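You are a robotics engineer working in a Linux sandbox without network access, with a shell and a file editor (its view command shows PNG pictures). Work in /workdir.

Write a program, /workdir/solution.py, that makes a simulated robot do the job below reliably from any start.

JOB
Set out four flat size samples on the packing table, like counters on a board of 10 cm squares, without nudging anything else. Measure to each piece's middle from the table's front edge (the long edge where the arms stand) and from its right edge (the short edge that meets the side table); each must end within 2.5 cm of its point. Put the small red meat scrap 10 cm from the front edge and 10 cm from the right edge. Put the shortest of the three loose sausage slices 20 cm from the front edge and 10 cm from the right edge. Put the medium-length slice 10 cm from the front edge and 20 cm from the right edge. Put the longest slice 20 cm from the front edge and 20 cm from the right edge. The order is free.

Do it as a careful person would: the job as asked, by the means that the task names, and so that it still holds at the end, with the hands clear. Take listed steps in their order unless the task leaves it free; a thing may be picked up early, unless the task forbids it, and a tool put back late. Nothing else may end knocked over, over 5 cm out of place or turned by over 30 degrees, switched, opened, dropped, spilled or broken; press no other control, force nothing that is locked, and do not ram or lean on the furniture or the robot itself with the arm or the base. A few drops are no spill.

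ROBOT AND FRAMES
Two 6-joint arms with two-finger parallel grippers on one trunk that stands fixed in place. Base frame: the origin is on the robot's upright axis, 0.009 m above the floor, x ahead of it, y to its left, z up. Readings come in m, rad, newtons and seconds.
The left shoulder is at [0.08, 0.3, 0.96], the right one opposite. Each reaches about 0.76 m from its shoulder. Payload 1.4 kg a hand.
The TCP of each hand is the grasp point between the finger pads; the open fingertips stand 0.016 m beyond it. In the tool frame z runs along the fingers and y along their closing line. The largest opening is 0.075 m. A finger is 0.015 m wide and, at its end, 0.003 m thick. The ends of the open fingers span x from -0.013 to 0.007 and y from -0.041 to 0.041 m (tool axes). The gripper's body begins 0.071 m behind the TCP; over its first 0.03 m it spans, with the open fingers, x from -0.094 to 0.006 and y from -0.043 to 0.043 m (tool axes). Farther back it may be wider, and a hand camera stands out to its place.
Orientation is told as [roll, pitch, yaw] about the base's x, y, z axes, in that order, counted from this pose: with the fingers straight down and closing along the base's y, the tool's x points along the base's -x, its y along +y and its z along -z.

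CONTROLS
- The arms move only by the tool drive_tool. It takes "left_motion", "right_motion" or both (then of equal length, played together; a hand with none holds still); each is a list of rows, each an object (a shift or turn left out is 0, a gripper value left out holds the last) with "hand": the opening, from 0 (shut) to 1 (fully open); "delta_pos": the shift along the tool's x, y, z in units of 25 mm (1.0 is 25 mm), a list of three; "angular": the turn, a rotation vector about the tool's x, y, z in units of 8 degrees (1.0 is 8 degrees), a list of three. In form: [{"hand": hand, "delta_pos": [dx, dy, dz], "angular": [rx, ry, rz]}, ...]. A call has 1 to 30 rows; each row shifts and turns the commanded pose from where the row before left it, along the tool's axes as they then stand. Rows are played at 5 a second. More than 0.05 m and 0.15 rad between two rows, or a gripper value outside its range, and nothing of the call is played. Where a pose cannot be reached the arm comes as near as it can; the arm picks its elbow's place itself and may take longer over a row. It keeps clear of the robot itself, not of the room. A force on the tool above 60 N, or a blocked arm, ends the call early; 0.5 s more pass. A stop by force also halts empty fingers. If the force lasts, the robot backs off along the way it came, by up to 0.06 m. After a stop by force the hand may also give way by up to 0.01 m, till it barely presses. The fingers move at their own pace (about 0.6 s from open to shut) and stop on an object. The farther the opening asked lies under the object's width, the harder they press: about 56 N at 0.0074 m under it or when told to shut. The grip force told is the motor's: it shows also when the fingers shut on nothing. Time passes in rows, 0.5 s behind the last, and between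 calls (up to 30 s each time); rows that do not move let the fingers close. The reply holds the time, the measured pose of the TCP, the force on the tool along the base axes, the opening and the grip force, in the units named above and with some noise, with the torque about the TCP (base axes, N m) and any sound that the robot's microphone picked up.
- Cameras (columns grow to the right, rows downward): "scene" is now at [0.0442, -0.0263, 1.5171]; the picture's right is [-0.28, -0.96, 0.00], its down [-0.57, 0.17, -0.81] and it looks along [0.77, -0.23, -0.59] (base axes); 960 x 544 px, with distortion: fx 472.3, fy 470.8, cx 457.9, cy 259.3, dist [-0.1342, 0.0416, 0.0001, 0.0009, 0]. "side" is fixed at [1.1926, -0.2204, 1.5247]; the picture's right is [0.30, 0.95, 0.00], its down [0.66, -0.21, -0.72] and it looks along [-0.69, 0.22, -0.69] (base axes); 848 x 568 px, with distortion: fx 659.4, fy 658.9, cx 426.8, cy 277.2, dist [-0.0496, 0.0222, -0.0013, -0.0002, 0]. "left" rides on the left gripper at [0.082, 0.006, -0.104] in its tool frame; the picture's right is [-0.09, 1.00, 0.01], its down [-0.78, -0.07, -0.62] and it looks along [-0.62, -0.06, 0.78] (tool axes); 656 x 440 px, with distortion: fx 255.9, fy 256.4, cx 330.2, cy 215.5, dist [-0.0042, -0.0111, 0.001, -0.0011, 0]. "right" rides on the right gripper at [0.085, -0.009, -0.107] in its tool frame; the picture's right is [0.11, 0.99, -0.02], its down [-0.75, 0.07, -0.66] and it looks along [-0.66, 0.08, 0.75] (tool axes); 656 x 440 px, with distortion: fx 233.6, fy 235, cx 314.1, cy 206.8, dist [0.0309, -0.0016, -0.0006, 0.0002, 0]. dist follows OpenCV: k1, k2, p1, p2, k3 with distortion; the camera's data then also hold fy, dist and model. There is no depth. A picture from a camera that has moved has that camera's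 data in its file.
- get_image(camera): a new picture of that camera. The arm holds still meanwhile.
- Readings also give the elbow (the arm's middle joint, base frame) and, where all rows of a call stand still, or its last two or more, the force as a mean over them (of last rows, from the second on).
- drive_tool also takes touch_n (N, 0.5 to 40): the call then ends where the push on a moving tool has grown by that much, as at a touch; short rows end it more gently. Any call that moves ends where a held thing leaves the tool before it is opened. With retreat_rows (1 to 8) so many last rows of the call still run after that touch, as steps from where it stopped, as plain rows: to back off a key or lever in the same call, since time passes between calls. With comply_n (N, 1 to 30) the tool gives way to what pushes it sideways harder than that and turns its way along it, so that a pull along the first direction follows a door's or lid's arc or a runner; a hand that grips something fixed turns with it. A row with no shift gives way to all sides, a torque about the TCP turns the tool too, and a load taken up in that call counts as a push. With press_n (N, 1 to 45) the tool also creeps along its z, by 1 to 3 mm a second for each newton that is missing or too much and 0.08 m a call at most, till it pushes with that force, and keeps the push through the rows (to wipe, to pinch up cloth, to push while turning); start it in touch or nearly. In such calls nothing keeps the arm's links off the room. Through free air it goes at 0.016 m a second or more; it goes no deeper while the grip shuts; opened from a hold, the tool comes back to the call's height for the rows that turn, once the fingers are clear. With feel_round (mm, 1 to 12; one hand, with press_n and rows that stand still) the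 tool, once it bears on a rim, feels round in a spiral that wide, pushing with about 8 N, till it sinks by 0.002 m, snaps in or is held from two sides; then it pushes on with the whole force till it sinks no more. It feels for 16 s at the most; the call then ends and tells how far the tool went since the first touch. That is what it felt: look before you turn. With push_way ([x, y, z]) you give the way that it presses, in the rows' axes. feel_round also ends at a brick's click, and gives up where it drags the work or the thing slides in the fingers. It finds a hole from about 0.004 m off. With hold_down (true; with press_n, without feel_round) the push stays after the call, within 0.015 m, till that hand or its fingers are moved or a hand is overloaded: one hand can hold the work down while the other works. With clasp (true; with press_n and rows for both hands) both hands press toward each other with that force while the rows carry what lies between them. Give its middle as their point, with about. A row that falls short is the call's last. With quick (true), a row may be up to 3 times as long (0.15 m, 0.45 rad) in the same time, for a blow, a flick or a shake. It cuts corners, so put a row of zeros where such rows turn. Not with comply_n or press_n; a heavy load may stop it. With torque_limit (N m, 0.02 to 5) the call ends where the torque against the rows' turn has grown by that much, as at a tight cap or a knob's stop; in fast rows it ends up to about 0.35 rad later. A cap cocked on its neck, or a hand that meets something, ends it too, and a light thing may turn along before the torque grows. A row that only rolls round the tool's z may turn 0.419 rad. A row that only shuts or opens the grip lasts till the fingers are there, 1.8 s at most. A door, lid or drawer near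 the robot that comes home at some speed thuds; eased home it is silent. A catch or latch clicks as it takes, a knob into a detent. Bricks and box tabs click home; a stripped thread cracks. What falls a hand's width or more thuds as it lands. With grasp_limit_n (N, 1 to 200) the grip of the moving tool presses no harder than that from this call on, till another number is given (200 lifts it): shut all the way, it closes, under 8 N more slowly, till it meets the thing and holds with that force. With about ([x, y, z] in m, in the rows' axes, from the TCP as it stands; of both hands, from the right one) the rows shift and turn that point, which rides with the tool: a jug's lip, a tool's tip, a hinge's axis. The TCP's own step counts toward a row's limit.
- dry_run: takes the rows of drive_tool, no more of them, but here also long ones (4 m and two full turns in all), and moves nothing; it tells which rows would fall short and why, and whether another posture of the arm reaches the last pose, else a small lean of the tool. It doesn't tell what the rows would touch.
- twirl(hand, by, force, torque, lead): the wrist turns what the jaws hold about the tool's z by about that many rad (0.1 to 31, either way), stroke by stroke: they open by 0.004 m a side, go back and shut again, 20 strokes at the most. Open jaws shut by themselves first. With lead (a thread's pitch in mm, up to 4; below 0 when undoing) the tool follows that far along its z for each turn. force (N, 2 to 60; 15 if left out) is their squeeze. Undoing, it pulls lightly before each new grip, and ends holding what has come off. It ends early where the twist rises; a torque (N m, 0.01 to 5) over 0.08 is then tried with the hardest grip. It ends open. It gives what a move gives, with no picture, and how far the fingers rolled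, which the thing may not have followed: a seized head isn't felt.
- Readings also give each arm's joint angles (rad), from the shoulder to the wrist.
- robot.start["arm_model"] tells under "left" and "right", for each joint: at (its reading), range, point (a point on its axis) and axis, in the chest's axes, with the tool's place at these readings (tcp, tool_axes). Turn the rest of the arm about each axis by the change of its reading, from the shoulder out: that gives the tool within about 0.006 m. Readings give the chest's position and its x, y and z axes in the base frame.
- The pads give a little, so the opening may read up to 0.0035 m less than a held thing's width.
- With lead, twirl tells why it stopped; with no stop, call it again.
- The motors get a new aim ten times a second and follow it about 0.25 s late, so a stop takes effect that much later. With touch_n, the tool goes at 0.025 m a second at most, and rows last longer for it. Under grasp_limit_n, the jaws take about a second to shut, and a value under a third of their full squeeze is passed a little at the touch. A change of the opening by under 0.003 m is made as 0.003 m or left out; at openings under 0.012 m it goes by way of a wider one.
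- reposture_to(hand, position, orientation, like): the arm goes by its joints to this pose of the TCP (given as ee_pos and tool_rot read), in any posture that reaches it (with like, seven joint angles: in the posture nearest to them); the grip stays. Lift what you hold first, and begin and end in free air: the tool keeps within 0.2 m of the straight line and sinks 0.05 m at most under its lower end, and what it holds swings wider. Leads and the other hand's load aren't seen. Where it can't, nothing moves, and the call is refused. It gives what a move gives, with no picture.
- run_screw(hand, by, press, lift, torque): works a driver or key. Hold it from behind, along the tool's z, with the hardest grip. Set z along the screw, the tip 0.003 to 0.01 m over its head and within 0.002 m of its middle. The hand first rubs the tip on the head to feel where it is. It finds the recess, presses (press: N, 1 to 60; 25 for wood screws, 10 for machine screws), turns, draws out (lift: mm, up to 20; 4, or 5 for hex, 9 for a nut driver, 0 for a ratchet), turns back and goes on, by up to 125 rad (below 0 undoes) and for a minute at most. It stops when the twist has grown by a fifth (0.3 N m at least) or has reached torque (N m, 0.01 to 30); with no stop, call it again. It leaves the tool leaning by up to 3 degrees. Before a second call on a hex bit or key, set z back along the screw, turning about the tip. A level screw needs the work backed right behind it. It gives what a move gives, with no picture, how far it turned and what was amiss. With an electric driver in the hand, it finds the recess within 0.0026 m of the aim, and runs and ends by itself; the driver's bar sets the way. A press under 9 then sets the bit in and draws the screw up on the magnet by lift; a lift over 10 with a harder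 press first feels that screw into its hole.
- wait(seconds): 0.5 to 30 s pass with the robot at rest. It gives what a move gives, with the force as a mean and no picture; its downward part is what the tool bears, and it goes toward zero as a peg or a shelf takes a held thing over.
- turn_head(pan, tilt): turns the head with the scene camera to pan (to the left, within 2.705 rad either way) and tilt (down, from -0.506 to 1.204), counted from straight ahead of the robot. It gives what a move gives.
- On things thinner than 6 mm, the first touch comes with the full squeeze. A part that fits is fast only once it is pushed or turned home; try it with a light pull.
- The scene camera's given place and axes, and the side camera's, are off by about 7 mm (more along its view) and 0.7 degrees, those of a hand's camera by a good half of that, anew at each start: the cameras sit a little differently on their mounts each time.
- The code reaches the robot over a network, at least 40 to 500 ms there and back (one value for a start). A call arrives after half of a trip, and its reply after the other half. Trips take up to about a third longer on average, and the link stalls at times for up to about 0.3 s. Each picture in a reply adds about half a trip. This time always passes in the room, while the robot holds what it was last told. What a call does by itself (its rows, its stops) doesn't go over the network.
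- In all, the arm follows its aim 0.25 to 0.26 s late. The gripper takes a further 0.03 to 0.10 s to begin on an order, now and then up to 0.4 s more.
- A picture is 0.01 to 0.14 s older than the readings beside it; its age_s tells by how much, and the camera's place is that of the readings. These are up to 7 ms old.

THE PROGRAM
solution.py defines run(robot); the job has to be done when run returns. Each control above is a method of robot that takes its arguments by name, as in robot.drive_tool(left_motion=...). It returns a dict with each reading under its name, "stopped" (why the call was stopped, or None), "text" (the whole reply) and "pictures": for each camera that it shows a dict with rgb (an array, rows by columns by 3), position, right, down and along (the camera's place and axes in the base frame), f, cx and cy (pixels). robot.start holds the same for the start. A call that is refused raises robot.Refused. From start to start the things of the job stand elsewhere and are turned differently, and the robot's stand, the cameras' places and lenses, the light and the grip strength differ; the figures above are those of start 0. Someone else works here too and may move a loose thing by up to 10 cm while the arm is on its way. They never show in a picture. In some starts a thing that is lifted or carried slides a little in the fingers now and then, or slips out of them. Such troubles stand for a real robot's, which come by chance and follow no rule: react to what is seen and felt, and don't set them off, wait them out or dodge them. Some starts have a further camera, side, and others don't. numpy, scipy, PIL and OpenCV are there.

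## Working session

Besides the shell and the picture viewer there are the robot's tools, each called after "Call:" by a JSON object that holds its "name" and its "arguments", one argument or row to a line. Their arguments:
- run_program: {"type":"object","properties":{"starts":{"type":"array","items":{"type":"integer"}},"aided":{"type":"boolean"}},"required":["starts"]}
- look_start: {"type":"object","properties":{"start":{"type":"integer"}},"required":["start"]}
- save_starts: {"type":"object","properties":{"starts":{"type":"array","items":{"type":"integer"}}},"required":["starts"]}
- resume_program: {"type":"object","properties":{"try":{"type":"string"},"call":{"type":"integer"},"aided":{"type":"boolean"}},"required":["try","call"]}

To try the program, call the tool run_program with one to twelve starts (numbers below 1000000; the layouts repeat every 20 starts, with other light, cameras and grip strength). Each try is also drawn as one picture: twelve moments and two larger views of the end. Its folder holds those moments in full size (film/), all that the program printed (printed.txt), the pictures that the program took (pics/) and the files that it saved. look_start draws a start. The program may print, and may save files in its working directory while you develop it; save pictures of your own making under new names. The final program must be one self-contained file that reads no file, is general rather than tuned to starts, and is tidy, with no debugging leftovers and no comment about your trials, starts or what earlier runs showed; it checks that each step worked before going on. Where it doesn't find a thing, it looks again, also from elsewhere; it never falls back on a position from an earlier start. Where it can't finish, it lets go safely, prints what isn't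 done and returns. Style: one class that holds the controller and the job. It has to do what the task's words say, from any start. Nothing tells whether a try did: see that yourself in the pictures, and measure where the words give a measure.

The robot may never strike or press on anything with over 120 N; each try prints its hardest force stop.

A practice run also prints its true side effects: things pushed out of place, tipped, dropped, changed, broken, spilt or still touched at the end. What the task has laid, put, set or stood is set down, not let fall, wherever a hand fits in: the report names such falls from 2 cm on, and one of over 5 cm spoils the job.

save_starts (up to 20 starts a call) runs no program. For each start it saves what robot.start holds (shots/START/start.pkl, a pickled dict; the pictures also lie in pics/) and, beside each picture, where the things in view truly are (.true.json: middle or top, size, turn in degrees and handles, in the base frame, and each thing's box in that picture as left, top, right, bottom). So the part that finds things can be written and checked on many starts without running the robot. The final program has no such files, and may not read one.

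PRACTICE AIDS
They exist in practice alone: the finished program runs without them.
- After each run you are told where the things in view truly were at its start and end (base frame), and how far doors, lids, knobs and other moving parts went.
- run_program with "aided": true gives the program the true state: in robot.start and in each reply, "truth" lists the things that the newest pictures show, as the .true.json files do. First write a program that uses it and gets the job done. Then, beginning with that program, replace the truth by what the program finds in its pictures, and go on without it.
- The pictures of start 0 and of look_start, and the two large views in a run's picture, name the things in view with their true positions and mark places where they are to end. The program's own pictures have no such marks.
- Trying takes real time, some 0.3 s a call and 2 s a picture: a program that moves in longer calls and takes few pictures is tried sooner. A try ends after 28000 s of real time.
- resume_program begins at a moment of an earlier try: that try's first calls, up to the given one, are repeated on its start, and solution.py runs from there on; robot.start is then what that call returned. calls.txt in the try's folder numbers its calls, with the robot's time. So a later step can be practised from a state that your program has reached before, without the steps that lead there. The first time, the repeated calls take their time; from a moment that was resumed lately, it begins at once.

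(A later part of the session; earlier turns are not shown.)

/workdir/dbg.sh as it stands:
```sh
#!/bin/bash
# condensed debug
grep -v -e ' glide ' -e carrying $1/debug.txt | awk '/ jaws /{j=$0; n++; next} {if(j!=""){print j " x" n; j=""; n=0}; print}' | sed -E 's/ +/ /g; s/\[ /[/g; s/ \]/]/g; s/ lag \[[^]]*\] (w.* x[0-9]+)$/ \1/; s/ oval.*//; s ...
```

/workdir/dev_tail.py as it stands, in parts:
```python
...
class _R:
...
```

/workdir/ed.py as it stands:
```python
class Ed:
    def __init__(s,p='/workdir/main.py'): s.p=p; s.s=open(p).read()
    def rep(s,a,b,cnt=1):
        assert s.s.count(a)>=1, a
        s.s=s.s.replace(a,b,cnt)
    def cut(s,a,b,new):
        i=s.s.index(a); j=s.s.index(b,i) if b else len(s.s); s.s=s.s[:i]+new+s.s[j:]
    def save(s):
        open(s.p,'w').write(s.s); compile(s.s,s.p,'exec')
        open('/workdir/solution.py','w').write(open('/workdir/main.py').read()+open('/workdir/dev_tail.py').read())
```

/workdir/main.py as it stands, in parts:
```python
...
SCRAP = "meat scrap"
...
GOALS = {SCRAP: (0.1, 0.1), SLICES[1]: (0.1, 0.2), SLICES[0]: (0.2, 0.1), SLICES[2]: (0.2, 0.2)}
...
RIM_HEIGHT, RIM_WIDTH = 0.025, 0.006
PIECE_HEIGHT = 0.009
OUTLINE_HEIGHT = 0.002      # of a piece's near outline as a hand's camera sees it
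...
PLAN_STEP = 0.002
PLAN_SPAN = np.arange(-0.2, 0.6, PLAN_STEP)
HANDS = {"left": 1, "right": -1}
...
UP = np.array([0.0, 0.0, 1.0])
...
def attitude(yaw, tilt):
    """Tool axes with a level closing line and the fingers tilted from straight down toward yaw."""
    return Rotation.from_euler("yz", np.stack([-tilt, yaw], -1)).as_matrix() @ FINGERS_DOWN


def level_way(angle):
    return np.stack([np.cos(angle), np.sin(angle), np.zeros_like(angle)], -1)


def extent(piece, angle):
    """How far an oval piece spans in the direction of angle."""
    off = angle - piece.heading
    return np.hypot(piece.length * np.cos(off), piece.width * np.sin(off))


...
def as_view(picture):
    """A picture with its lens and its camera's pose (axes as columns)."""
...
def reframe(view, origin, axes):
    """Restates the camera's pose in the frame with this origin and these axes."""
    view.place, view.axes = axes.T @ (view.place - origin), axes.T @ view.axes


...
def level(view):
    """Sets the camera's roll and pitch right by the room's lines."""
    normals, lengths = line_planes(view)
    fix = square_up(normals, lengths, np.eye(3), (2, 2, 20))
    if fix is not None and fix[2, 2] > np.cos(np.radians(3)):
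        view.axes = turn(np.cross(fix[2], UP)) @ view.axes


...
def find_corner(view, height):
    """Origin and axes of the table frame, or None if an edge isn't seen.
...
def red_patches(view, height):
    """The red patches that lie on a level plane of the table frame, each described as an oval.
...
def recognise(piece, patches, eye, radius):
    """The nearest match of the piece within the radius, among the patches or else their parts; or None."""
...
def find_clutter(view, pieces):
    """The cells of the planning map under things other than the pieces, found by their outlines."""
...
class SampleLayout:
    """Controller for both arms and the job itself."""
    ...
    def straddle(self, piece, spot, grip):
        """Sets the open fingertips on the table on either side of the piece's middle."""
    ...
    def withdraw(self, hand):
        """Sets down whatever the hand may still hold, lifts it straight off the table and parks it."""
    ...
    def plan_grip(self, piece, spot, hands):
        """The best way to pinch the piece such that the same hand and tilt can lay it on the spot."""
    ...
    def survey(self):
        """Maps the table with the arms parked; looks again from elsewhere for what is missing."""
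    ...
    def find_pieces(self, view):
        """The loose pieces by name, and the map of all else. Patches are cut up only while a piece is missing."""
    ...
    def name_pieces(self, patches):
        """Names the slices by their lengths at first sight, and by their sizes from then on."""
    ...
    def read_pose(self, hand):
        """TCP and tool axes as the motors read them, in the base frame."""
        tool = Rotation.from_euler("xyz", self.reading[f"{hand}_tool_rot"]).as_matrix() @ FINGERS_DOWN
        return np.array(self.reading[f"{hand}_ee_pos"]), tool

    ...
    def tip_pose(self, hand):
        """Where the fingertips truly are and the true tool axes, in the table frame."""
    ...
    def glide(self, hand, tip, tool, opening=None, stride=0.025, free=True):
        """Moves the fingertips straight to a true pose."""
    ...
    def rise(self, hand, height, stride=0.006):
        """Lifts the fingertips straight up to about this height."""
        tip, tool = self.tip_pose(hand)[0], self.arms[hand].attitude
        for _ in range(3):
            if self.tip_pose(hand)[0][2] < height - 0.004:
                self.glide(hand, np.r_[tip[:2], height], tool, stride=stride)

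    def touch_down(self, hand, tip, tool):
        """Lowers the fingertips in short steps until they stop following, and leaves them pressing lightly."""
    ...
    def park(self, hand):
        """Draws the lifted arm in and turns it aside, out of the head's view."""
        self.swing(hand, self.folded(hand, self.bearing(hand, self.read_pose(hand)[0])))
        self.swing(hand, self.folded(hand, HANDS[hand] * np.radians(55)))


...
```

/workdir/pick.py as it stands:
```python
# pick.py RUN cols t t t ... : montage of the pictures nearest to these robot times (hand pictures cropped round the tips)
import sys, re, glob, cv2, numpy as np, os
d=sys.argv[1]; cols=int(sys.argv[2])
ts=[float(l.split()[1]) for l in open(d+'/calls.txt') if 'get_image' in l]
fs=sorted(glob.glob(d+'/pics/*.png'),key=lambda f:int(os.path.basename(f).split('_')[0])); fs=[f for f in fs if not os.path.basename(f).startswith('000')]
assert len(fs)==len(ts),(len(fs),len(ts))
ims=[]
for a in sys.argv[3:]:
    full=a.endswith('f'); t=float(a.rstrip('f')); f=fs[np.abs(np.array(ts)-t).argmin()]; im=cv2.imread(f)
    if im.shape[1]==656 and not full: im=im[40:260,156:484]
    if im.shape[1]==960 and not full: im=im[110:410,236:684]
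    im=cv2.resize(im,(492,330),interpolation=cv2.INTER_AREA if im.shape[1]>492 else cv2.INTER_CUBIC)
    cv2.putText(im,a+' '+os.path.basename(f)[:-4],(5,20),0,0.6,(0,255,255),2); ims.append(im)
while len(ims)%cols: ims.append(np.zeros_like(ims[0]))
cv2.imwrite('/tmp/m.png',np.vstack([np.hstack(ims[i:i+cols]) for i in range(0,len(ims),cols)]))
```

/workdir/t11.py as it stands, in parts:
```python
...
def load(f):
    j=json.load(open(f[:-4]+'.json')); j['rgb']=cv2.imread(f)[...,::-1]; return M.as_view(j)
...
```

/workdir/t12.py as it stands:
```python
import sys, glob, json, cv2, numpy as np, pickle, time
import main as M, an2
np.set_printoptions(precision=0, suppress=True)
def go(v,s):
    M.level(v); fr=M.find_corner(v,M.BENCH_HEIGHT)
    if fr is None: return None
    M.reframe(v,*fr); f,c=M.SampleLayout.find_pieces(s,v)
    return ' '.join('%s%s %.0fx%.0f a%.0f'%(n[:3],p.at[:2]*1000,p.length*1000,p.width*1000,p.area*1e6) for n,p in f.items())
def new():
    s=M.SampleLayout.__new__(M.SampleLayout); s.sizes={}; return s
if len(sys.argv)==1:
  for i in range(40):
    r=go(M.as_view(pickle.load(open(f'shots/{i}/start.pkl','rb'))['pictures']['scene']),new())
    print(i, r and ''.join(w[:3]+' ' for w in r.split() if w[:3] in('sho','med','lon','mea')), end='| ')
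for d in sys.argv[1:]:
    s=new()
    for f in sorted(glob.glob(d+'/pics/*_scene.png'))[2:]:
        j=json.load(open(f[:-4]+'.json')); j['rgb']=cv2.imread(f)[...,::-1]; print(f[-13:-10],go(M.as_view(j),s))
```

View /tmp/a.png

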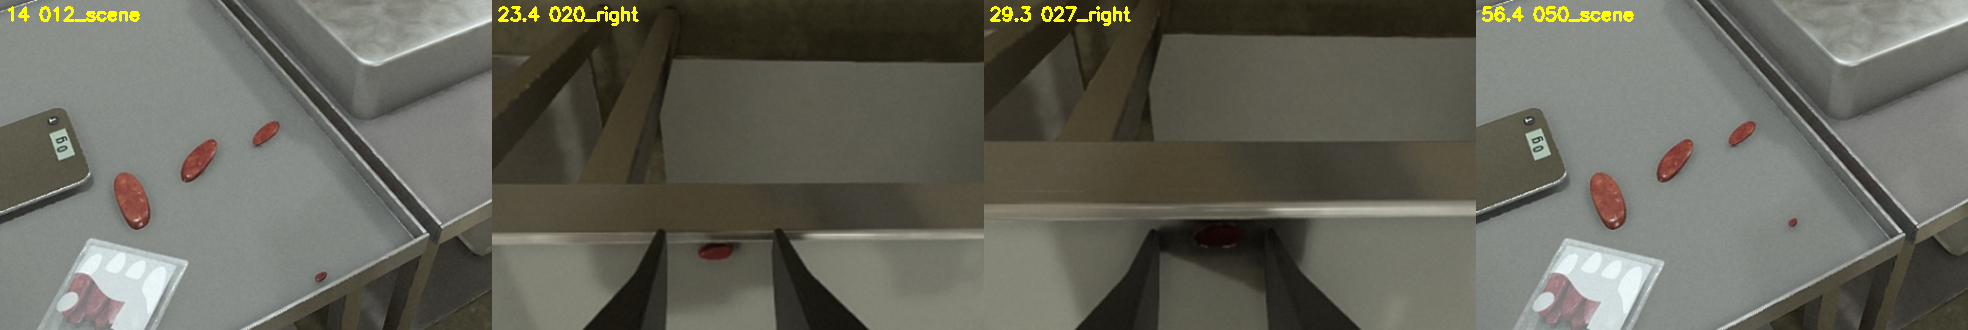

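```bash
cd /workdir && ./dbg.sh runs/016_start3 | head -24; grep ' jaws ' runs/016_start3/debug.txt | head -12 | sed -E 's/ +/ /g; s/lag \[[^]]*\]//; s/tilt.*//' | tr '\n' ';'; echo; for s in 12 14; do ./dbg.sh runs/016_start$s | sed -n '2p;5p;8p'; grep ' jaws ' runs/016_start$s/debug.txt | head -16 | sed -E 's/ +/ /g; s/lag \[[^]]*\]//; s/tilt.*//;s/.*jaws tip//' | tr '\n' ';'; echo; done; grep get_image runs/016_start3/calls.txt | head -12 | tr '\n' ';'
```

```text
 13.8 #10 survey corner [402.3 -490.3 850.] 
 shortest [277.9 80.4] 55x24 h115; medium [279.1 191.] 87x33 h126; longest [260.2 301.] 105x40 h174; meat scrap [123.6 32.5] 15x11 h-157;
 13.8 #10 plan_grip right cost 2.5 yaw -100 tilt 30 open 40 tip [124. 34.8 0.] to [100. 100.]
 22.7 #14 sight shift [1. 1.7 -1.4] bend [0.5 2.6 1.2 0.4] n 2 res 0.3 tip [146.7 84.3 68.9]
 22.7 #14 plan_grip right cost 2.5 yaw -100 tilt 30 open 40 tip [124. 34.8 0.] to [100. 100.]
 26.1 #17 sight shift [3.9 2. -2.8] bend [0.6 2.9 1.1 0.6] n 3 res 1.2 tip [126.7 64.1 37.3]
 33.7 #23 touch_down shift [3.9 2. -1.8] tip [120.8 35.5 0.] lag [-3.2 0.3 6.9] w 39.8 f 0.0 tilt 30 roll -0.3
 34.9 #25 sight shift [5. 0.2 -1.8] bend [0.6 3.1 1.2 0.9] n 4 res 0.6 tip [121.8 33.5 -0.2]
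 64.9 #41 jaws tip [125. 35.1 -0.3] w 4.1 f 0.1 tilt 31 roll 0.4 x15
 68.2 #44 touch_down shift [5. 0.2 -1.1] tip [124.5 34.9 0.] lag [-0.6 -0.2 7.4] w 4.1 f 0.7 tilt 30 roll 0.2
 69.9 #45 jaws tip [126.8 34.4 0.1] w 16.3 f 0.1 tilt 30 roll 0.5 x1
 78.7 #50 survey corner [402. -490.6 850.] 
 shortest [277.8 80.5] 55x23 h115; medium [278.9 190.9] 86x33 h126; longest [260. 301.1] 105x40 h174; meat scrap [122. 24.9] 15x10 h91;
 78.7 #50 plan_grip right cost 1.2 yaw -90 tilt 36 open 36 tip [122. 26.6 0.] to [100. 100.]
 !! sight Setback('the pieces do not lie as they were mapped')
 93.7 #57 survey corner [402. -490.3 850.] 
 shortest [277.9 80.5] 55x23 h115; medium [279.1 191.1] 87x33 h126; longest [260.1 301.1] 105x40 h174; meat scrap [121.9 25.] 15x10 h91;
 93.7 #57 plan_grip right cost 1.2 yaw -90 tilt 36 open 36 tip [121.9 26.7 0.] to [100. 100.]
 !! sight Setback('the pieces do not lie as they were mapped')
108.5 #64 survey corner [401.9 -490.1 850.] 
 shortest [277.7 80.5] 55x23 h115; medium [278.9 190.9] 87x33 h126; longest [259.8 301.] 105x39 h174; meat scrap [121.8 25.] 15x10 h92;
108.5 #64 plan_grip right cost 0.7 yaw -35 tilt 33 open 68 tip [277.2 192. 0.] to [100. 200.]
117.1 #68 sight shift [4.3 4.1 -0.6] bend [0.7 3.2 1.2 1.4] n 2 res 0.3 tip [229.4 231.3 73.5]
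117.1 #68 plan_grip right cost 0.7 yaw -45 tilt 36 open 61 tip [277.7 192.1 0.] to [100. 200.]
 38.2 #27 jaws tip [123. 34.9 -0.2]  w 17.3 f 1.0 ; 39.9 #28 jaws tip [123.1 35.2 -0.3]  w 16.7 f 1.0 ; 41.6 #29 jaws tip [123.2 35.2 -0.2]  w 15.6 f 0.6 ; 43.6 #30 jaws tip [123.1 34.7 -0.3]  w 14.6 f 0.8 ; 45.6 #31 jaws tip [123.2 34.2 -0.2]  w 13.9 f 0.4 ; 47.5 #32 jaws tip [123.2 34.5 -0.3]  w 12.9 f 0.7 ; 49.4 #33 jaws tip [123.2 33.8 -0.4]  w 11.9 f 0.1 ; 51.3 #34 jaws tip [123.2 34. -0.4]  w 10.9 f 0.0 ; 53.2 #35 jaws tip [123.2 34.2 -0.5]  w 10.2 f 0.3 ; 55.2 #36 jaws tip [122.9 34.2 -0.4]  w 8.5 f 0.7 ; 56.9 #37 jaws tip [123.2 34.6 -0.6]  w 7.1 f 0.8 ; 58.9 #38 jaws tip [123. 34.4 -0.6]  w 6.1 f 0.6 ;
 shortest [277.1 77.9] 56x24 h112; medium [278.7 188.1] 82x35 h127; longest [259.8 299.3] 104x39 h177; meat scrap [26. 31.4] 16x8 h170;
 23.9 #14 plan_grip left cost 2.1 yaw 0 tilt 6 open 21 tip [20.7 31.4 0.] to [100. 100.]
 33.8 #23 sight shift [-0.2 1. -0.2] bend [-0.5 -2.5 -0.2 -0.3] n 5 res 0.3 tip [20.5 32.2 -0.1]
 [20.6 32.1 -0. ]  w 11.7 f 2.5 ; [20.6 32. -0.1]  w 11.7 f 3.7 ; [20.8 32.1 -0.1]  w 9.6 f 4.3 ; [93.6 94.5 0.3]  w 23.4 f 0.1 ; [278.1 187.6 0.3]  w 28.8 f 0.4 ; [ 92.8 193.3 0.7]  w 49.5 f 0.1 ; [277. 78.7 -0.5]  w 19.8 f 0.3 ; [204. 103. 0.6]  w 38.1 f 0.0 ; [257.9 299. 0.9]  w 32.7 f 1.0 ; [201. 206.5 1.1]  w 55.5 f 0.1 ;
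 shortest [276.1 78.3] 57x26 h113; medium [277.8 188.1] 84x37 h127; longest [258.2 298.8] 107x41 h177; meat scrap [175.8 220.9] 15x9 h164;
 20.6 #14 plan_grip left cost 0.0 yaw -15 tilt 12 open 35 tip [171.4 222. 0.] to [100. 100.]
 29.7 #23 sight shift [1.6 -0.7 1.3] bend [-0.1 -0.6 1.1 -5.7] n 6 res 0.4 tip [172.5 225. -0.7]
 [173. 223.1 -0.6]  w 12.2 f 0.1 ; [173.2 223.3 -0.6]  w 10.9 f 0.0 ; [172.6 223.7 0.9]  w 9.9 f 0.0 ; [173.1 222.7 1.3]  w 8.1 f 0.4 ; [173.2 222.4 1.5]  w 8.1 f 0.1 ; [173.7 222. 1.3]  w 6.8 f 3.7 ; [172.9 221.9 3.1]  w 6.5 f 0.0 ; [173.5 221.7 3.1]  w 5.5 f 0.0 ; [173.4 221.8 2.7]  w 3.4 f 0.0 ; [176.7 220.7 -0.7]  w 14.8 f 0.1 ; [181.5 214.3 0.3]  w 12.0 f 0.0 ; [181.5 214.4 0.3]  w 10.9 f 0.0 ; [181.8 214.4 0.3]  w 9.9 f 0.4 ; [182.1 213.1 0.6]  w 8.6 f 6.2 ; [93.9 94.9 0.2]  w 21.6 f 0.1 ; [278.6 189.7 0.2]  w 30.2 f 0.0 ;
7 10.5 s get_image;10 14.0 s get_image;14 22.9 s get_image;17 26.3 s get_image;25 35.1 s get_image;50 78.9 s get_image;54 87.5 s get_image;57 93.9 s get_image;61 102.4 s get_image;64 108.7 s get_image;68 117.3 s get_image;71 120.5 s get_image;
```

```bash
cd /workdir && python3 pick.py runs/016_start3 3 14 22.9 35.1 78.9 87.5 87.5f; grep -B3 -m1 '!! sight' runs/016_start3/debug.txt | cut -c1-150 | tail -2
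```

```text
 78.7 #50 plan_grip right cost 1.2 yaw -90 tilt 36 open 36 tip [122.   26.6   0. ] to [100. 100.]
  !! sight Setback('the pieces do not lie as they were mapped')
```

View /tmp/m.png

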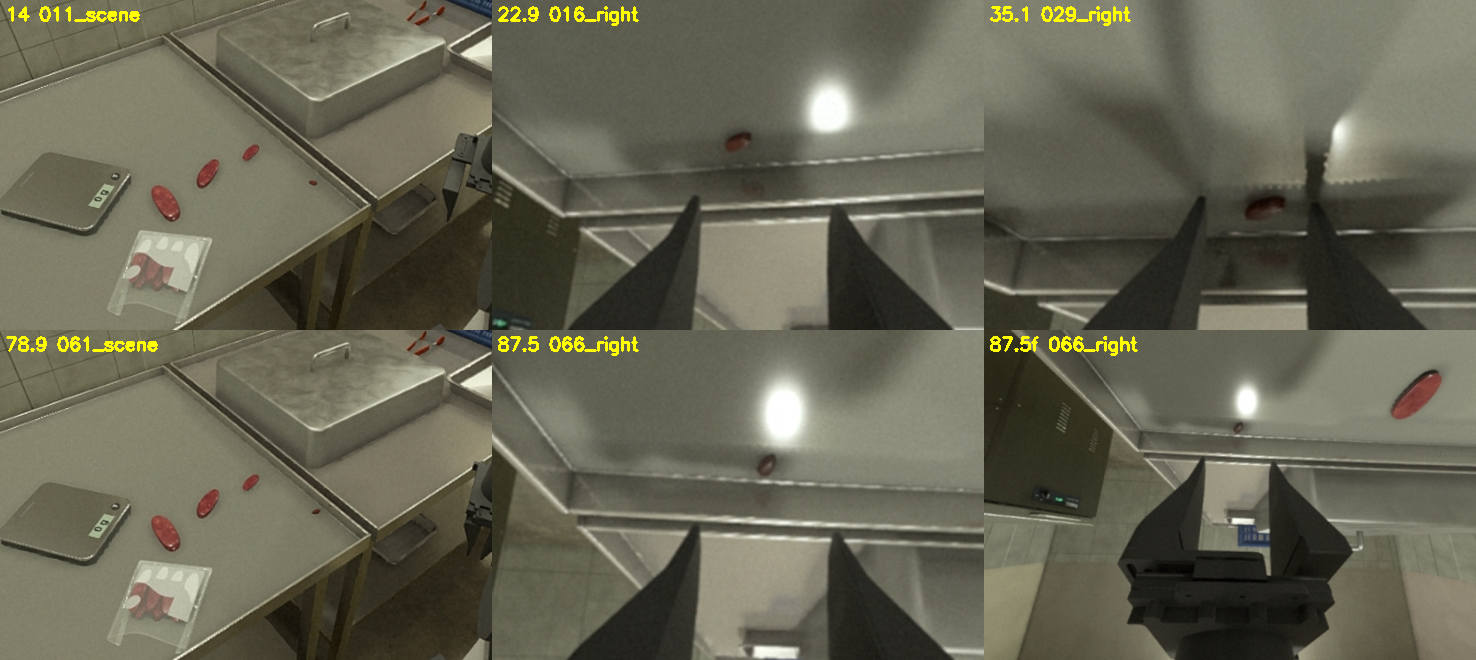

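```bash
cd /workdir && python3 - <<'E'
import cv2, numpy as np
for f,(x,y) in (('066_right',(339,130)),('016_right',(320,134)),('029_right',(343,179))):
    im=cv2.GaussianBlur(cv2.imread(f'runs/016_start3/pics/{f}.png').astype(np.float32),(0,0),0.6)+8
    r=np.log(im[...,2]/im[...,1]); r-=np.median(r[:150]); p=np.sort(r[y-12:y+12,x-12:x+12].ravel())[::-1]; print(f,p[[0,10,30,60,100,150]].round(2))
E
cat > exp_tail.py <<'E'

def run(robot):
    s = SampleLayout(_R(robot))
    for hand in HANDS: s.park(hand)
    s.survey()
    piece = s.pieces[SCRAP]; spot = np.r_[GOALS[SCRAP], 0]
    grip = s.plan_grip(piece, spot, HANDS); hand = grip.hand
    s.straddle(piece, spot, grip)
    print('askew %.0f area %.0f' % (np.degrees(grip.askew), piece.area * 1e6))
    def j(w, lim, n=1):
        r = s.reading = robot.drive_tool(**{hand + '_motion': [{'hand': w / 75}] * n}, grasp_limit_n=lim)
        if r['stopped']: s.arms[hand].command = s.read_pose(hand)
        return '%.1f/%.1f%s' % (r[hand + '_width'] * 1000, r[hand + '_finger_force'], '!' if r['stopped'] else '')
    top = 23 if abs(grip.askew) > 0.8 else 15
    for lim in (2, 2, 2, 3, 3, 3, 4, 4, 5, 5):
        a = j(top, 200); s.glide(hand, grip.tip - 0.006 * UP, grip.tool, free=False); t = s.reading['t']
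        print(lim, a, j(6.5, lim), j(6.5, lim, 2), j(6.5, lim, 2), 't %.1f' % (s.reading['t'] - t), s.tip_pose(hand)[0] * 1000)
    j(top, 200)
    s.withdraw(hand)
    s.survey(); p = s.pieces[SCRAP]; print(p.length, p.width, p.area)
E
cat main.py dev_tail.py exp_tail.py > solution.py
```

```text
066_right [0.23 0.21 0.18 0.14 0.11 0.05]
016_right [0.49 0.46 0.44 0.38 0.29 0.16]
029_right [0.69 0.62 0.58 0.52 0.44 0.35]
```

Call:
{"name": "run_program", "arguments": {
  "starts": [7,20],
  "aided": true
}}

```text
start 7: the program ran to its end; ended at 93 s after 79 calls; force stops 0; side effects: none; picture: runs/017_start7/film.png
truly, at the start (base frame, m): sausage scrap middle [0.355, -0.253, 0.855], turned 105.0 degrees; loose sausage slice middle [0.607, -0.299, 0.855]; loose sausage slice middle [0.602, -0.189, 0.856]; loose sausage slice middle [0.574, -0.081, 0.857]; slice of the part-filled pouch middle [0.413, -0.051, 0.863]; slice of the part-filled pouch middle [0.419, -0.043, 0.856]; slice of the part-filled pouch middle [0.438, -0.034, 0.864]; part-filled pouch middle [0.429, -0.007, 0.863]; slice of the part-filled pouch middle [0.439, -0.016, 0.856]; slice of the part-filled pouch middle [0.455, -0.012, 0.864]; slice of the part-filled pouch middle [0.46, 0.009, 0.856]; slice of the part-filled pouch middle [0.472, 0.013, 0.863]; lower pouch of the fan middle [0.493, 0.501, 0.854]; lower pouch of the fan middle [0.494, 0.5, 0.853]; top pouch of the fan middle [0.475, 0.517, 0.855]; lower pouch of the fan middle [0.478, 0.515, 0.852]
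truly, at the end (base frame, m): sausage scrap middle [0.355, -0.253, 0.855], turned 112.0 degrees; loose sausage slice middle [0.607, -0.299, 0.855]; loose sausage slice middle [0.602, -0.189, 0.856]; loose sausage slice middle [0.574, -0.081, 0.857]; top pouch of the fan middle [0.475, 0.517, 0.855]; lower pouch of the fan middle [0.478, 0.515, 0.852]; lower pouch of the fan middle [0.489, 0.508, 0.853]; lower pouch of the fan middle [0.493, 0.501, 0.854]; lower pouch of the fan middle [0.494, 0.5, 0.853]
askew -78 area 94
2 23.2/1.9 20.2/1.3 20.2/1.6 20.2/1.4 t 7.6 [ 23.2 141.8   0.1]
2 23.2/0.1 16.7/2.3 16.7/2.7 16.7/3.0 t 3.1 [ 23.1 141.3   0.7]
2 22.7/0.1 16.4/3.7 16.4/3.3 16.4/3.5 t 3.1 [ 23.2 141.2   0.7]
3 23.4/0.0 16.8/2.2 16.8/1.8 16.8/1.8 t 3.2 [ 23.2 141.3   0.7]
3 22.8/0.1 16.6/3.2 16.6/3.1 16.6/3.8 t 3.0 [ 23.2 141.2   0.7]
3 23.5/0.1 16.8/1.9 16.8/1.5 16.8/1.2 t 3.1 [ 23.2 141.3   0.7]
4 22.8/0.0 16.6/3.4 16.6/3.4 16.6/3.8 t 3.0 [ 23.3 141.3   0.7]
4 23.5/0.2 16.1/6.8 16.1/7.3 16.1/6.9 t 3.8 [ 23.3 141.3   0.7]
5 23.2/0.0 16.6/3.4 16.2/5.3 16.2/5.7 t 3.6 [ 23.3 141.3   0.7]
5 23.2/0.1 15.8/6.6 15.8/6.4 15.8/6.8 t 3.9 [ 23.3 141.3   0.7]
0.013086906223132985 0.008750630790704041 8.9e-05

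start 20: the program ran to its end; ended at 140 s after 93 calls; force stops 0; side effects: none; picture: runs/017_start20/film.png
truly, at the start (base frame, m): sausage scrap middle [0.599, -0.213, 0.844], turned 113.0 degrees; loose sausage slice middle [0.675, -0.329, 0.844]; loose sausage slice middle [0.677, -0.219, 0.845]; loose sausage slice middle [0.656, -0.109, 0.846]; slice of the part-filled pouch middle [0.497, -0.069, 0.853]; slice of the part-filled pouch middle [0.504, -0.061, 0.846]; slice of the part-filled pouch middle [0.523, -0.054, 0.853]; part-filled pouch middle [0.516, -0.026, 0.853]; slice of the part-filled pouch middle [0.525, -0.035, 0.846]; slice of the part-filled pouch middle [0.542, -0.032, 0.853]; slice of the part-filled pouch middle [0.548, -0.012, 0.846]; slice of the part-filled pouch middle [0.56, -0.009, 0.853]; top pouch of the fan middle [0.596, 0.494, 0.844]; lower pouch of the fan middle [0.599, 0.491, 0.842]; lower pouch of the fan middle [0.612, 0.476, 0.843]; lower pouch of the fan middle [0.613, 0.475, 0.842]
truly, at the end (base frame, m): sausage scrap middle [0.602, -0.212, 0.846], turned 130.0 degrees; loose sausage slice middle [0.675, -0.329, 0.844]; loose sausage slice middle [0.677, -0.219, 0.845]; loose sausage slice middle [0.656, -0.109, 0.846]; top pouch of the fan middle [0.596, 0.494, 0.844]; lower pouch of the fan middle [0.599, 0.491, 0.842]; lower pouch of the fan middle [0.61, 0.484, 0.843]; lower pouch of the fan middle [0.612, 0.476, 0.843]; lower pouch of the fan middle [0.613, 0.475, 0.842]
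truly, parts that move: kitchen scale tare button slides from 0 (shut) to 2 (open) mm: -0 at the start, -0 to -0 on the way, -0 at the end
askew -17 area 86
2 14.8/0.0 7.2/0.1 7.2/0.1 7.2/0.1 t 4.5 [191.8 191.1  -1. ]
2 15.1/0.0 6.1/0.0 6.1/0.1 6.1/0.1 t 4.4 [192.3 190.6  -0.8]
2 15.1/0.1 6.5/0.1 6.5/0.2 6.5/0.1 t 4.1 [192.8 191.6  -0.2]
3 15.5/0.0 6.5/0.0 6.5/0.1 6.5/0.0 t 4.4 [192.7 192.2   0. ]
3 14.4/0.0 5.8/0.0 5.8/0.0 5.8/0.0 t 4.6 [192.9 192.4   0. ]
3 14.8/0.0 5.0/0.1 5.0/0.0 5.0/0.0 t 4.1 [192.5 192.5   0.5]
4 15.1/0.1 6.5/0.0 6.5/0.1 6.5/0.2 t 4.2 [192.5 192.3   0.5]
4 15.1/0.0 6.5/0.0 6.5/0.1 6.5/0.1 t 4.1 [192.2 192.   -0. ]
5 14.8/0.1 5.0/0.0 5.0/0.0 5.0/0.0 t 4.1 [192.  192.1   0.1]
5 15.1/0.0 6.5/0.0 6.5/0.1 6.5/0.0 t 4.3 [192.1 192.2   0.2]
0.011682598684786471 0.0065019619085227584 5.9e-05
```

```bash
cd /workdir && ./dbg.sh runs/017_start20 | head -14; awk '$1>=24 && $1<=42' runs/017_start20/drive.txt | cut -c1-130 | tail -12; grep get_image runs/017_start20/calls.txt | tr '\n' ';'; ls runs/017_start20/film
```

```text
 17.7 #10 survey corner [387.6 -386.1 850.] 
 shortest [267.8 76.5] 51x21 h114; medium [269.3 182.4] 79x31 h126; longest [251.9 288.6] 99x37 h175; meat scrap [193. 187.9] 12x9 h113;
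 17.7 #10 plan_grip right cost 0.5 yaw -50 tilt 27 open 35 tip [191.2 190. 0.] to [100. 100.]
 27.8 #14 sight shift [-16.5 -2.2 -0.8] bend [0.5 2.4 -0. -0.2] n 3 res 1.1 tip [146.6 239.4 71.4]
 27.8 #14 plan_grip right cost 0.5 yaw -50 tilt 30 open 35 tip [191.5 189.8 0.] to [100. 100.]
 32.3 #17 sight shift [-16.2 0.8 2.4] bend [0.5 2.6 0. -0.2] n 5 res 1.0 tip [166.9 214.4 42.]
 40.2 #22 touch_down shift [-16.2 0.8 8.2] tip [188. 189.2 0.] lag [-3.5 -0.4 5.1] w 34.9 f 0.1 tilt 30 roll -0.4
 41.6 #24 sight shift [-17.6 3. 8.2] bend [0.5 2.6 0. -0.2] n 6 res 0.7 tip [186.6 191.4 -0.1]
 48.7 #28 touch_down shift [-17.6 3. 7.9] tip [188.7 189.3 0.] lag [-2.6 -0.4 5.1] w 34.9 f 0.0 tilt 30 roll -0.6
 50.1 #30 sight shift [-17.2 4.1 7.9] bend [0.5 2.6 0.1 -0.1] n 7 res 0.3 tip [189.1 190.3 -0.]
139.2 #52 survey corner [391.4 -389.1 850.] 
 shortest [268.4 76.5] 51x22 h114; medium [269.5 182.5] 80x31 h127; longest [251. 289.1] 101x37 h175; meat scrap [198. 188.] 12x7 h138;
31 1 52.0 [0.5956, -0.2019, 0.8653] [0.058, -0.548, -0.906] [1.0, 1.4, 2.7] 0.0349 0.1 []
32 1 54.4 [0.5967, -0.202, 0.864] [0.063, -0.546, -0.907] [0.3, 1.8, 4.2] 0.0148 0.1 []
33 1 61.3 [0.599, -0.2012, 0.8648] [0.075, -0.552, -0.915] [-1.9, 0.7, 2.0] 0.0151 0.9 []
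34 1 68.6 [0.6005, -0.2, 0.8654] [0.084, -0.555, -0.916] [2.7, 0.2, 0.9] 0.0151 0.0 []
35 1 75.3 [0.5993, -0.2001, 0.8655] [0.079, -0.553, -0.913] [1.6, 1.3, 0.4] 0.0155 0.0 []
36 1 81.9 [0.5995, -0.2002, 0.8656] [0.078, -0.553, -0.915] [4.7, 0.8, 1.4] 0.0144 0.0 []
37 1 88.9 [0.6002, -0.1998, 0.8656] [0.082, -0.555, -0.914] [4.0, 1.7, 0.1] 0.0148 0.0 []
38 1 95.5 [0.5991, -0.2001, 0.866] [0.078, -0.553, -0.913] [0.8, 0.5, 0.3] 0.0151 0.0 []
39 1 102.2 [0.599, -0.1997, 0.866] [0.078, -0.553, -0.913] [1.0, 1.0, 0.8] 0.0151 0.1 []
40 1 108.8 [0.5988, -0.2004, 0.8654] [0.075, -0.553, -0.911] [-4.3, -1.1, -1.5] 0.0148 0.0 []
41 1 115.3 [0.5989, -0.2003, 0.8656] [0.075, -0.553, -0.911] [-5.1, -2.3, -0.6] 0.0151 0.0 []
42 5 122.8 [0.5977, -0.2004, 0.8931] [0.061, -0.546, -0.909] [-13.5, -5.3, -3.0] 0.0155 0.0 []
7 13.7 s get_image;10 18.0 s get_image;14 28.2 s get_image;17 32.7 s get_image;24 42.0 s get_image;30 50.6 s get_image;87 131.3 s get_image;90 135.3 s get_image;93 139.6 s get_image;00_0s.png
01_12s.png
02_26s.png
03_38s.png
04_50s.png
05_67s.png
06_78s.png
07_94s.png
08_105s.png
09_118s.png
10_135s.png
11_140s.png
```

```bash
cd /workdir && cat > t13.py <<'E'
import pickle, numpy as np, main as M
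np.set_printoptions(precision=1, suppress=True)
T=np.array([[276.5,75],[277.7,185],[256,295]]); S=[];B=[]
for i in range(40):
    v=M.as_view(pickle.load(open(f'shots/{i}/start.pkl','rb'))['pictures']['scene']); s=M.SampleLayout.__new__(M.SampleLayout); s.sizes={}
    M.level(v); fr=M.find_corner(v,M.BENCH_HEIGHT)
    if fr is None: continue
    M.reframe(v,*fr); f,c=s.find_pieces(v)
    if not s.sizes: continue
    P=np.array([f[n].at[:2]*1000 for n in M.SLICES]); k=np.linalg.norm(P[0]-P[2])/np.linalg.norm(T[0]-T[2]); S.append(100*(k-1)); B.append((P/k-T).mean(0))
print(np.array(S), np.mean(S), np.std(S)); print(np.mean(B,0),np.std(B,0))
E
python3 t13.py; python3 pick.py runs/017_start20 2 50.6 139.6; python3 - <<'E'
import cv2, numpy as np
a=cv2.imread('/tmp/m.png'); b=cv2.imread('/workdir/runs/017_start20/film/07_94s.png'); print(b.shape)
b=cv2.resize(b,(984,int(984*b.shape[0]/b.shape[1]))); cv2.imwrite('/tmp/m.png',np.vstack([a,b]))
E
```

```text
[ 0.8  0.2 -1.5 -0.4 -1.9  0.6 -0.   0.7 -1.9  0.4 -2.4 -1.  -0.4 -1.2
  0.2  0.4  0.1  1.7 -0.1  0.9  0.3 -1.2 -1.5] -0.31079917828336123 1.038231865545084
[1.2 4.7] [0.7 0.7]
(400, 640, 3)
```

View /tmp/m.png

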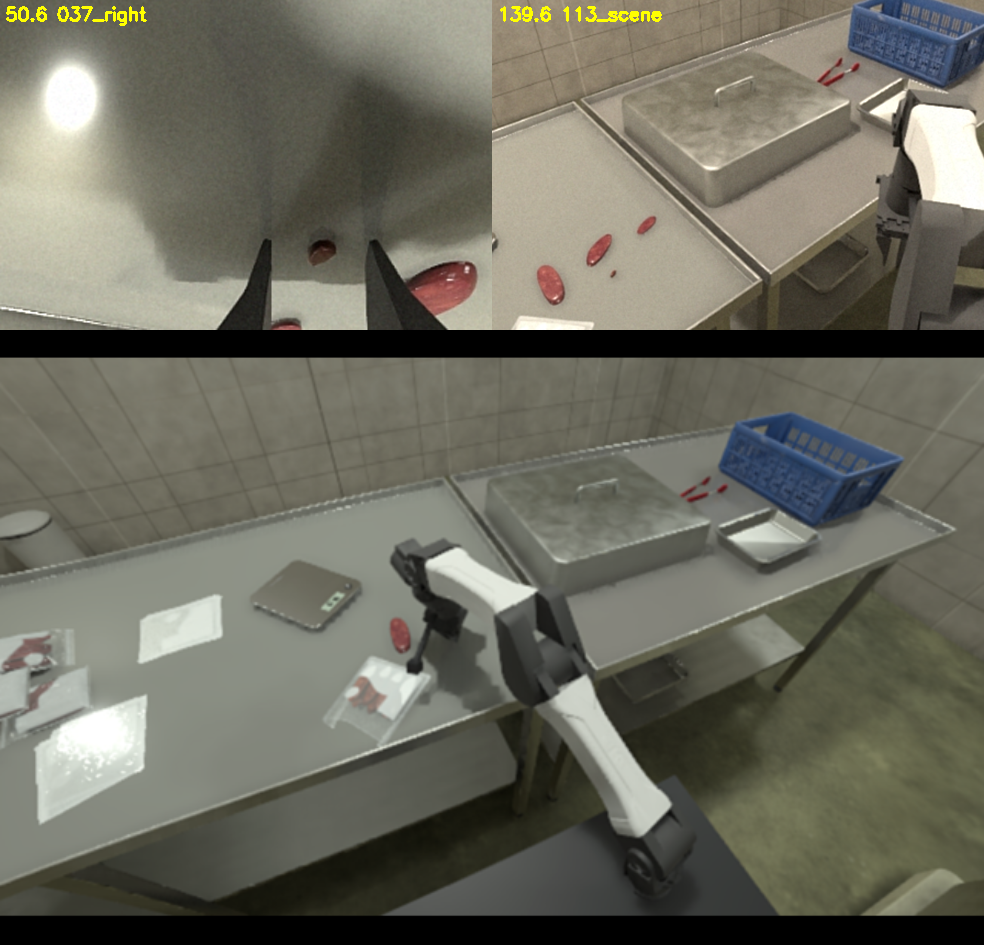

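```bash
cd /workdir && cat > e3.py <<'E'
from ed import Ed
e=Ed()
e.rep('AIMED_MISS = 0.010 ','AIMED_MISS = 0.011 ')
e.rep('AIMED_MISS + 0.003 * tries','AIMED_MISS + 0.001 * tries')
e.rep('RIM_HEIGHT, RIM_WIDTH = 0.025, 0.006\n','''RIM_HEIGHT, RIM_WIDTH = 0.025, 0.006
RIM_INSET = (0.004, 0.007)  # from the outline that the head sees to the middle of the front and right rim
''')
e.rep('front[1] + RIM_WIDTH / 2, right[1] + RIM_WIDTH / 2,','front[1] + RIM_INSET[0], right[1] + RIM_INSET[1],')
e.rep('((x < RIM_WIDTH) | (y < RIM_WIDTH))','(np.minimum(x, y) < RIM_WIDTH / 2)')
e.rep('MAP_STEP = 0.001\n','REDNESS = (0.28, 0.14)      # least log ratio of red to green in a piece: as a rule, and in glare\nMAP_STEP = 0.001\n')
e.rep('def red_patches(view, height):','def red_patches(view, height, least):')
e.rep('ndimage.label(red > 0.2)','ndimage.label(red > 0.7 * least)')
e.rep('peak >= 0.28:','peak >= least:')
e.rep('''        yaws, tilts = np.radians(np.arange(-130, 131, 5.0)), np.radians(np.arange(6, 49, 3.0))
        yaw, tilt = (part.ravel() for part in np.meshgrid(yaws, tilts))''','''        yaw, tilt = (part.ravel() for part in np.meshgrid(YAWS, TILTS))''')
e.rep('len(tilts), -1).min(1), len(yaws))','len(TILTS), -1).min(1), len(YAWS))')
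e.rep('FRICTION = ','YAWS, TILTS = np.radians(np.arange(-130, 131, 5)), np.radians(np.arange(6, 49, 3))      # of grips\nFRICTION = ')
e.rep('''        patches = red_patches(view, OUTLINE_HEIGHT)
''','''        patches = [red_patches(view, OUTLINE_HEIGHT, least) for least in REDNESS]
''')
e.cut('            match = recognise(','            if match is None','''            choices = patches if piece is target else [[patch for patch in patches[0] if patch.whole]]
            match = recognise(piece, choices, view.place, 0.015 + 2 * arm.doubt)
''')
e.cut('def recognise(','        matches = filter','''def recognise(piece, choices, eye, radius):
    """The piece's nearest match within the radius, from the first list of patches that has one; or None."""
    for choice in choices + [[part for patch in patches for part in patch.parts] for patches in choices]:
''')
e.rep('red_patches(view, tip[2] + OUTLINE_HEIGHT):','red_patches(view, tip[2] + OUTLINE_HEIGHT, REDNESS[0]):')
e.cut('''        patches = sorted(red_patches(view, 0.4''','''        if not self.sizes and all''','''        found = {}
        for least in REDNESS:
            patches = sorted(red_patches(view, 0.4 * PIECE_HEIGHT, least), key=lambda patch: -patch.bulge)
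            covered = ndimage.binary_erosion(find_clutter(view, patches), iterations=3)
            patches = [p for p in patches if not covered[tuple(((p.at[:2] - PLAN_SPAN[0]) / PLAN_STEP).astype(int))]]
            for count in range(len(patches) + 1):
                cut_up = [part for patch in patches[:count] for part in patch.parts] + patches[count:]
                found = max(found, self.name_pieces(cut_up), key=len)
            if len(found) == len(GOALS):
                break
''')
e.save()
E
python3 e3.py; python3 t12.py runs/017_start20; python3 t12.py
cat > exp_tail.py <<'E'

def run(robot):
    global TILTS
    s = SampleLayout(_R(robot)); out = open('exp.txt', 'w')
    rng = np.random.default_rng(int(abs(robot.start['pictures']['scene']['f']) * 1000))
    for hand in HANDS: s.park(hand)
    def true():
        t = [t for t in robot.get_image(camera='scene')['truth'] if 'scrap' in t['name']]
        return t[0] if t else dict(tilt=-1, centre=[0, 0, 0], yaw=0)
    def j(w, lim, n=1):
        r = s.reading = robot.drive_tool(**{hand + '_motion': [{'hand': w / 75}] * n}, grasp_limit_n=lim)
        if r['stopped']: s.arms[hand].command = s.read_pose(hand)
        return wf() + ('!' if r['stopped'] else '')
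    def wf(): return '%.1f/%.1f' % (s.reading[hand + '_width'] * 1000, s.reading[hand + '_finger_force'])
    s.survey(); t0 = true()
    for k in range(16):
        if SCRAP not in s.pieces: print('lost', t0, file=out, flush=True); break
        piece = s.pieces[SCRAP]; spot = np.array([0.09, 0.12, 0]) + rng.uniform(-0.01, 0.01, 3) * [1, 1, 0]
        tilt, mode, press, fwd = rng.choice([6, 18, 30]), rng.choice(['lim', 'pos']), rng.choice([6, 14]), rng.choice([0, 2])
        TILTS = np.radians(np.arange(tilt, 49, 3)) if k == 0 else np.radians([tilt])
        grip = s.plan_grip(piece, spot, HANDS)
        if grip is None: continue
        hand = grip.hand; log = ''
        try:
            s.straddle(piece, spot, grip)
            s.glide(hand, grip.tip - press / 1000 * UP + fwd / 1000 * level_way(grip.yaw), grip.tool, free=False)
            log = 'off %.1f askew %.0f tru %.0f | ' % (grip.offset[0] * 1000, np.degrees(grip.askew), (t0['yaw'] - np.degrees(grip.yaw + np.arctan2(s.axes[1, 0], s.axes[0, 0])) + 90) % 180 - 90)
            s.arms[hand].pinching = True
            j(extent(piece, grip.yaw + np.pi / 2) * 1000 + 9, 200)
            log += (j(3, 3, 5) if mode == 'lim' or t0['tilt'] > 45 and t0['tilt'] < 135 else j(7.5, 200, 4)) + ' z %.1f' % (s.tip_pose(hand)[0][2] * 1000)
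            s.rise(hand, 0.014); log += ' up ' + wf()
            yaw = np.arctan2(*(s.corner[1::-1] + [0.12 - 0.3 * HANDS[hand], 0.03])) + rng.uniform(-0.6, 0.2); tool = attitude(yaw, grip.tilt)
            s.glide(hand, spot + 0.016 * UP, tool, stride=0.012); log += ' end ' + wf()
            s.touch_down(hand, spot, tool); w = s.reading[hand + '_width'] * 1000; f = s.reading[hand + '_finger_force']
            j(w + 5, 200); j(w + 12, 200)
            if w < 6.5 and f > 1.5:
                s.glide(hand, spot + 0.012 * UP + 0.022 * level_way(yaw + np.pi / 2), tool, stride=0.004); log += ' swipe'
            s.arms[hand].pinching = False
        except Setback as e:
            log += ' SETBACK ' + str(e)[:30]
        s.withdraw(hand); s.survey(); t1 = true()
        print(k, 'tilt %.0f' % np.degrees(grip.tilt), mode, 'press', press, 'fwd', fwd, log, '| T', t0['tilt'], t1['tilt'], SCRAP in s.pieces and 'miss %.0f %.0fx%.1f' % (1000 * np.linalg.norm(s.pieces[SCRAP].at - spot), s.pieces[SCRAP].length * 1000, s.pieces[SCRAP].width * 1000), file=out, flush=True)
        t0 = t1
E
cat main.py dev_tail.py exp_tail.py > solution.py
```

```text
012 sho[267.  73.] 51x21 a862 med[268. 178.] 79x31 a1935 lon[251. 285.] 99x37 a2833 mea[192. 184.] 13x9 a87
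107 sho[267.  73.] 51x21 a863 med[269. 178.] 79x31 a1925 lon[250. 285.] 100x37 a2892 mea[197. 184.] 14x7 a81
110 sho[267.  72.] 52x21 a872 med[268. 178.] 80x31 a1956 lon[250. 285.] 100x37 a2886 mea[197. 184.] 13x7 a75
113 sho[267.  72.] 51x22 a868 med[268. 179.] 80x31 a1955 lon[250. 285.] 101x37 a2936 mea[197. 184.] 12x7 a60
0 None| 1 mea | 2 sho med lon mea | 3 sho med lon mea | 4 mea | 5 None| 6 mea | 7 None| 8 sho med lon mea | 9 sho med lon mea | 10 sho med lon mea | 11 None| 12 mea | 13 sho med lon mea | 14 sho med lon mea | 15 None| 16 sho med lon | 17 sho med lon mea | 18 sho med lon mea | 19 sho med lon mea | 20 | 21 None| 22 sho med lon mea | 23 sho med lon mea | 24 mea | 25 | 26 sho med lon mea | 27 None| 28 sho med lon mea | 29 mea | 30 sho med lon mea | 31 mea | 32 sho med lon mea | 33 sho med lon mea | 34 sho med lon mea | 35 None| 36 sho med lon | 37 sho med lon mea | 38 sho med lon mea | 39 sho med lon mea | 
```

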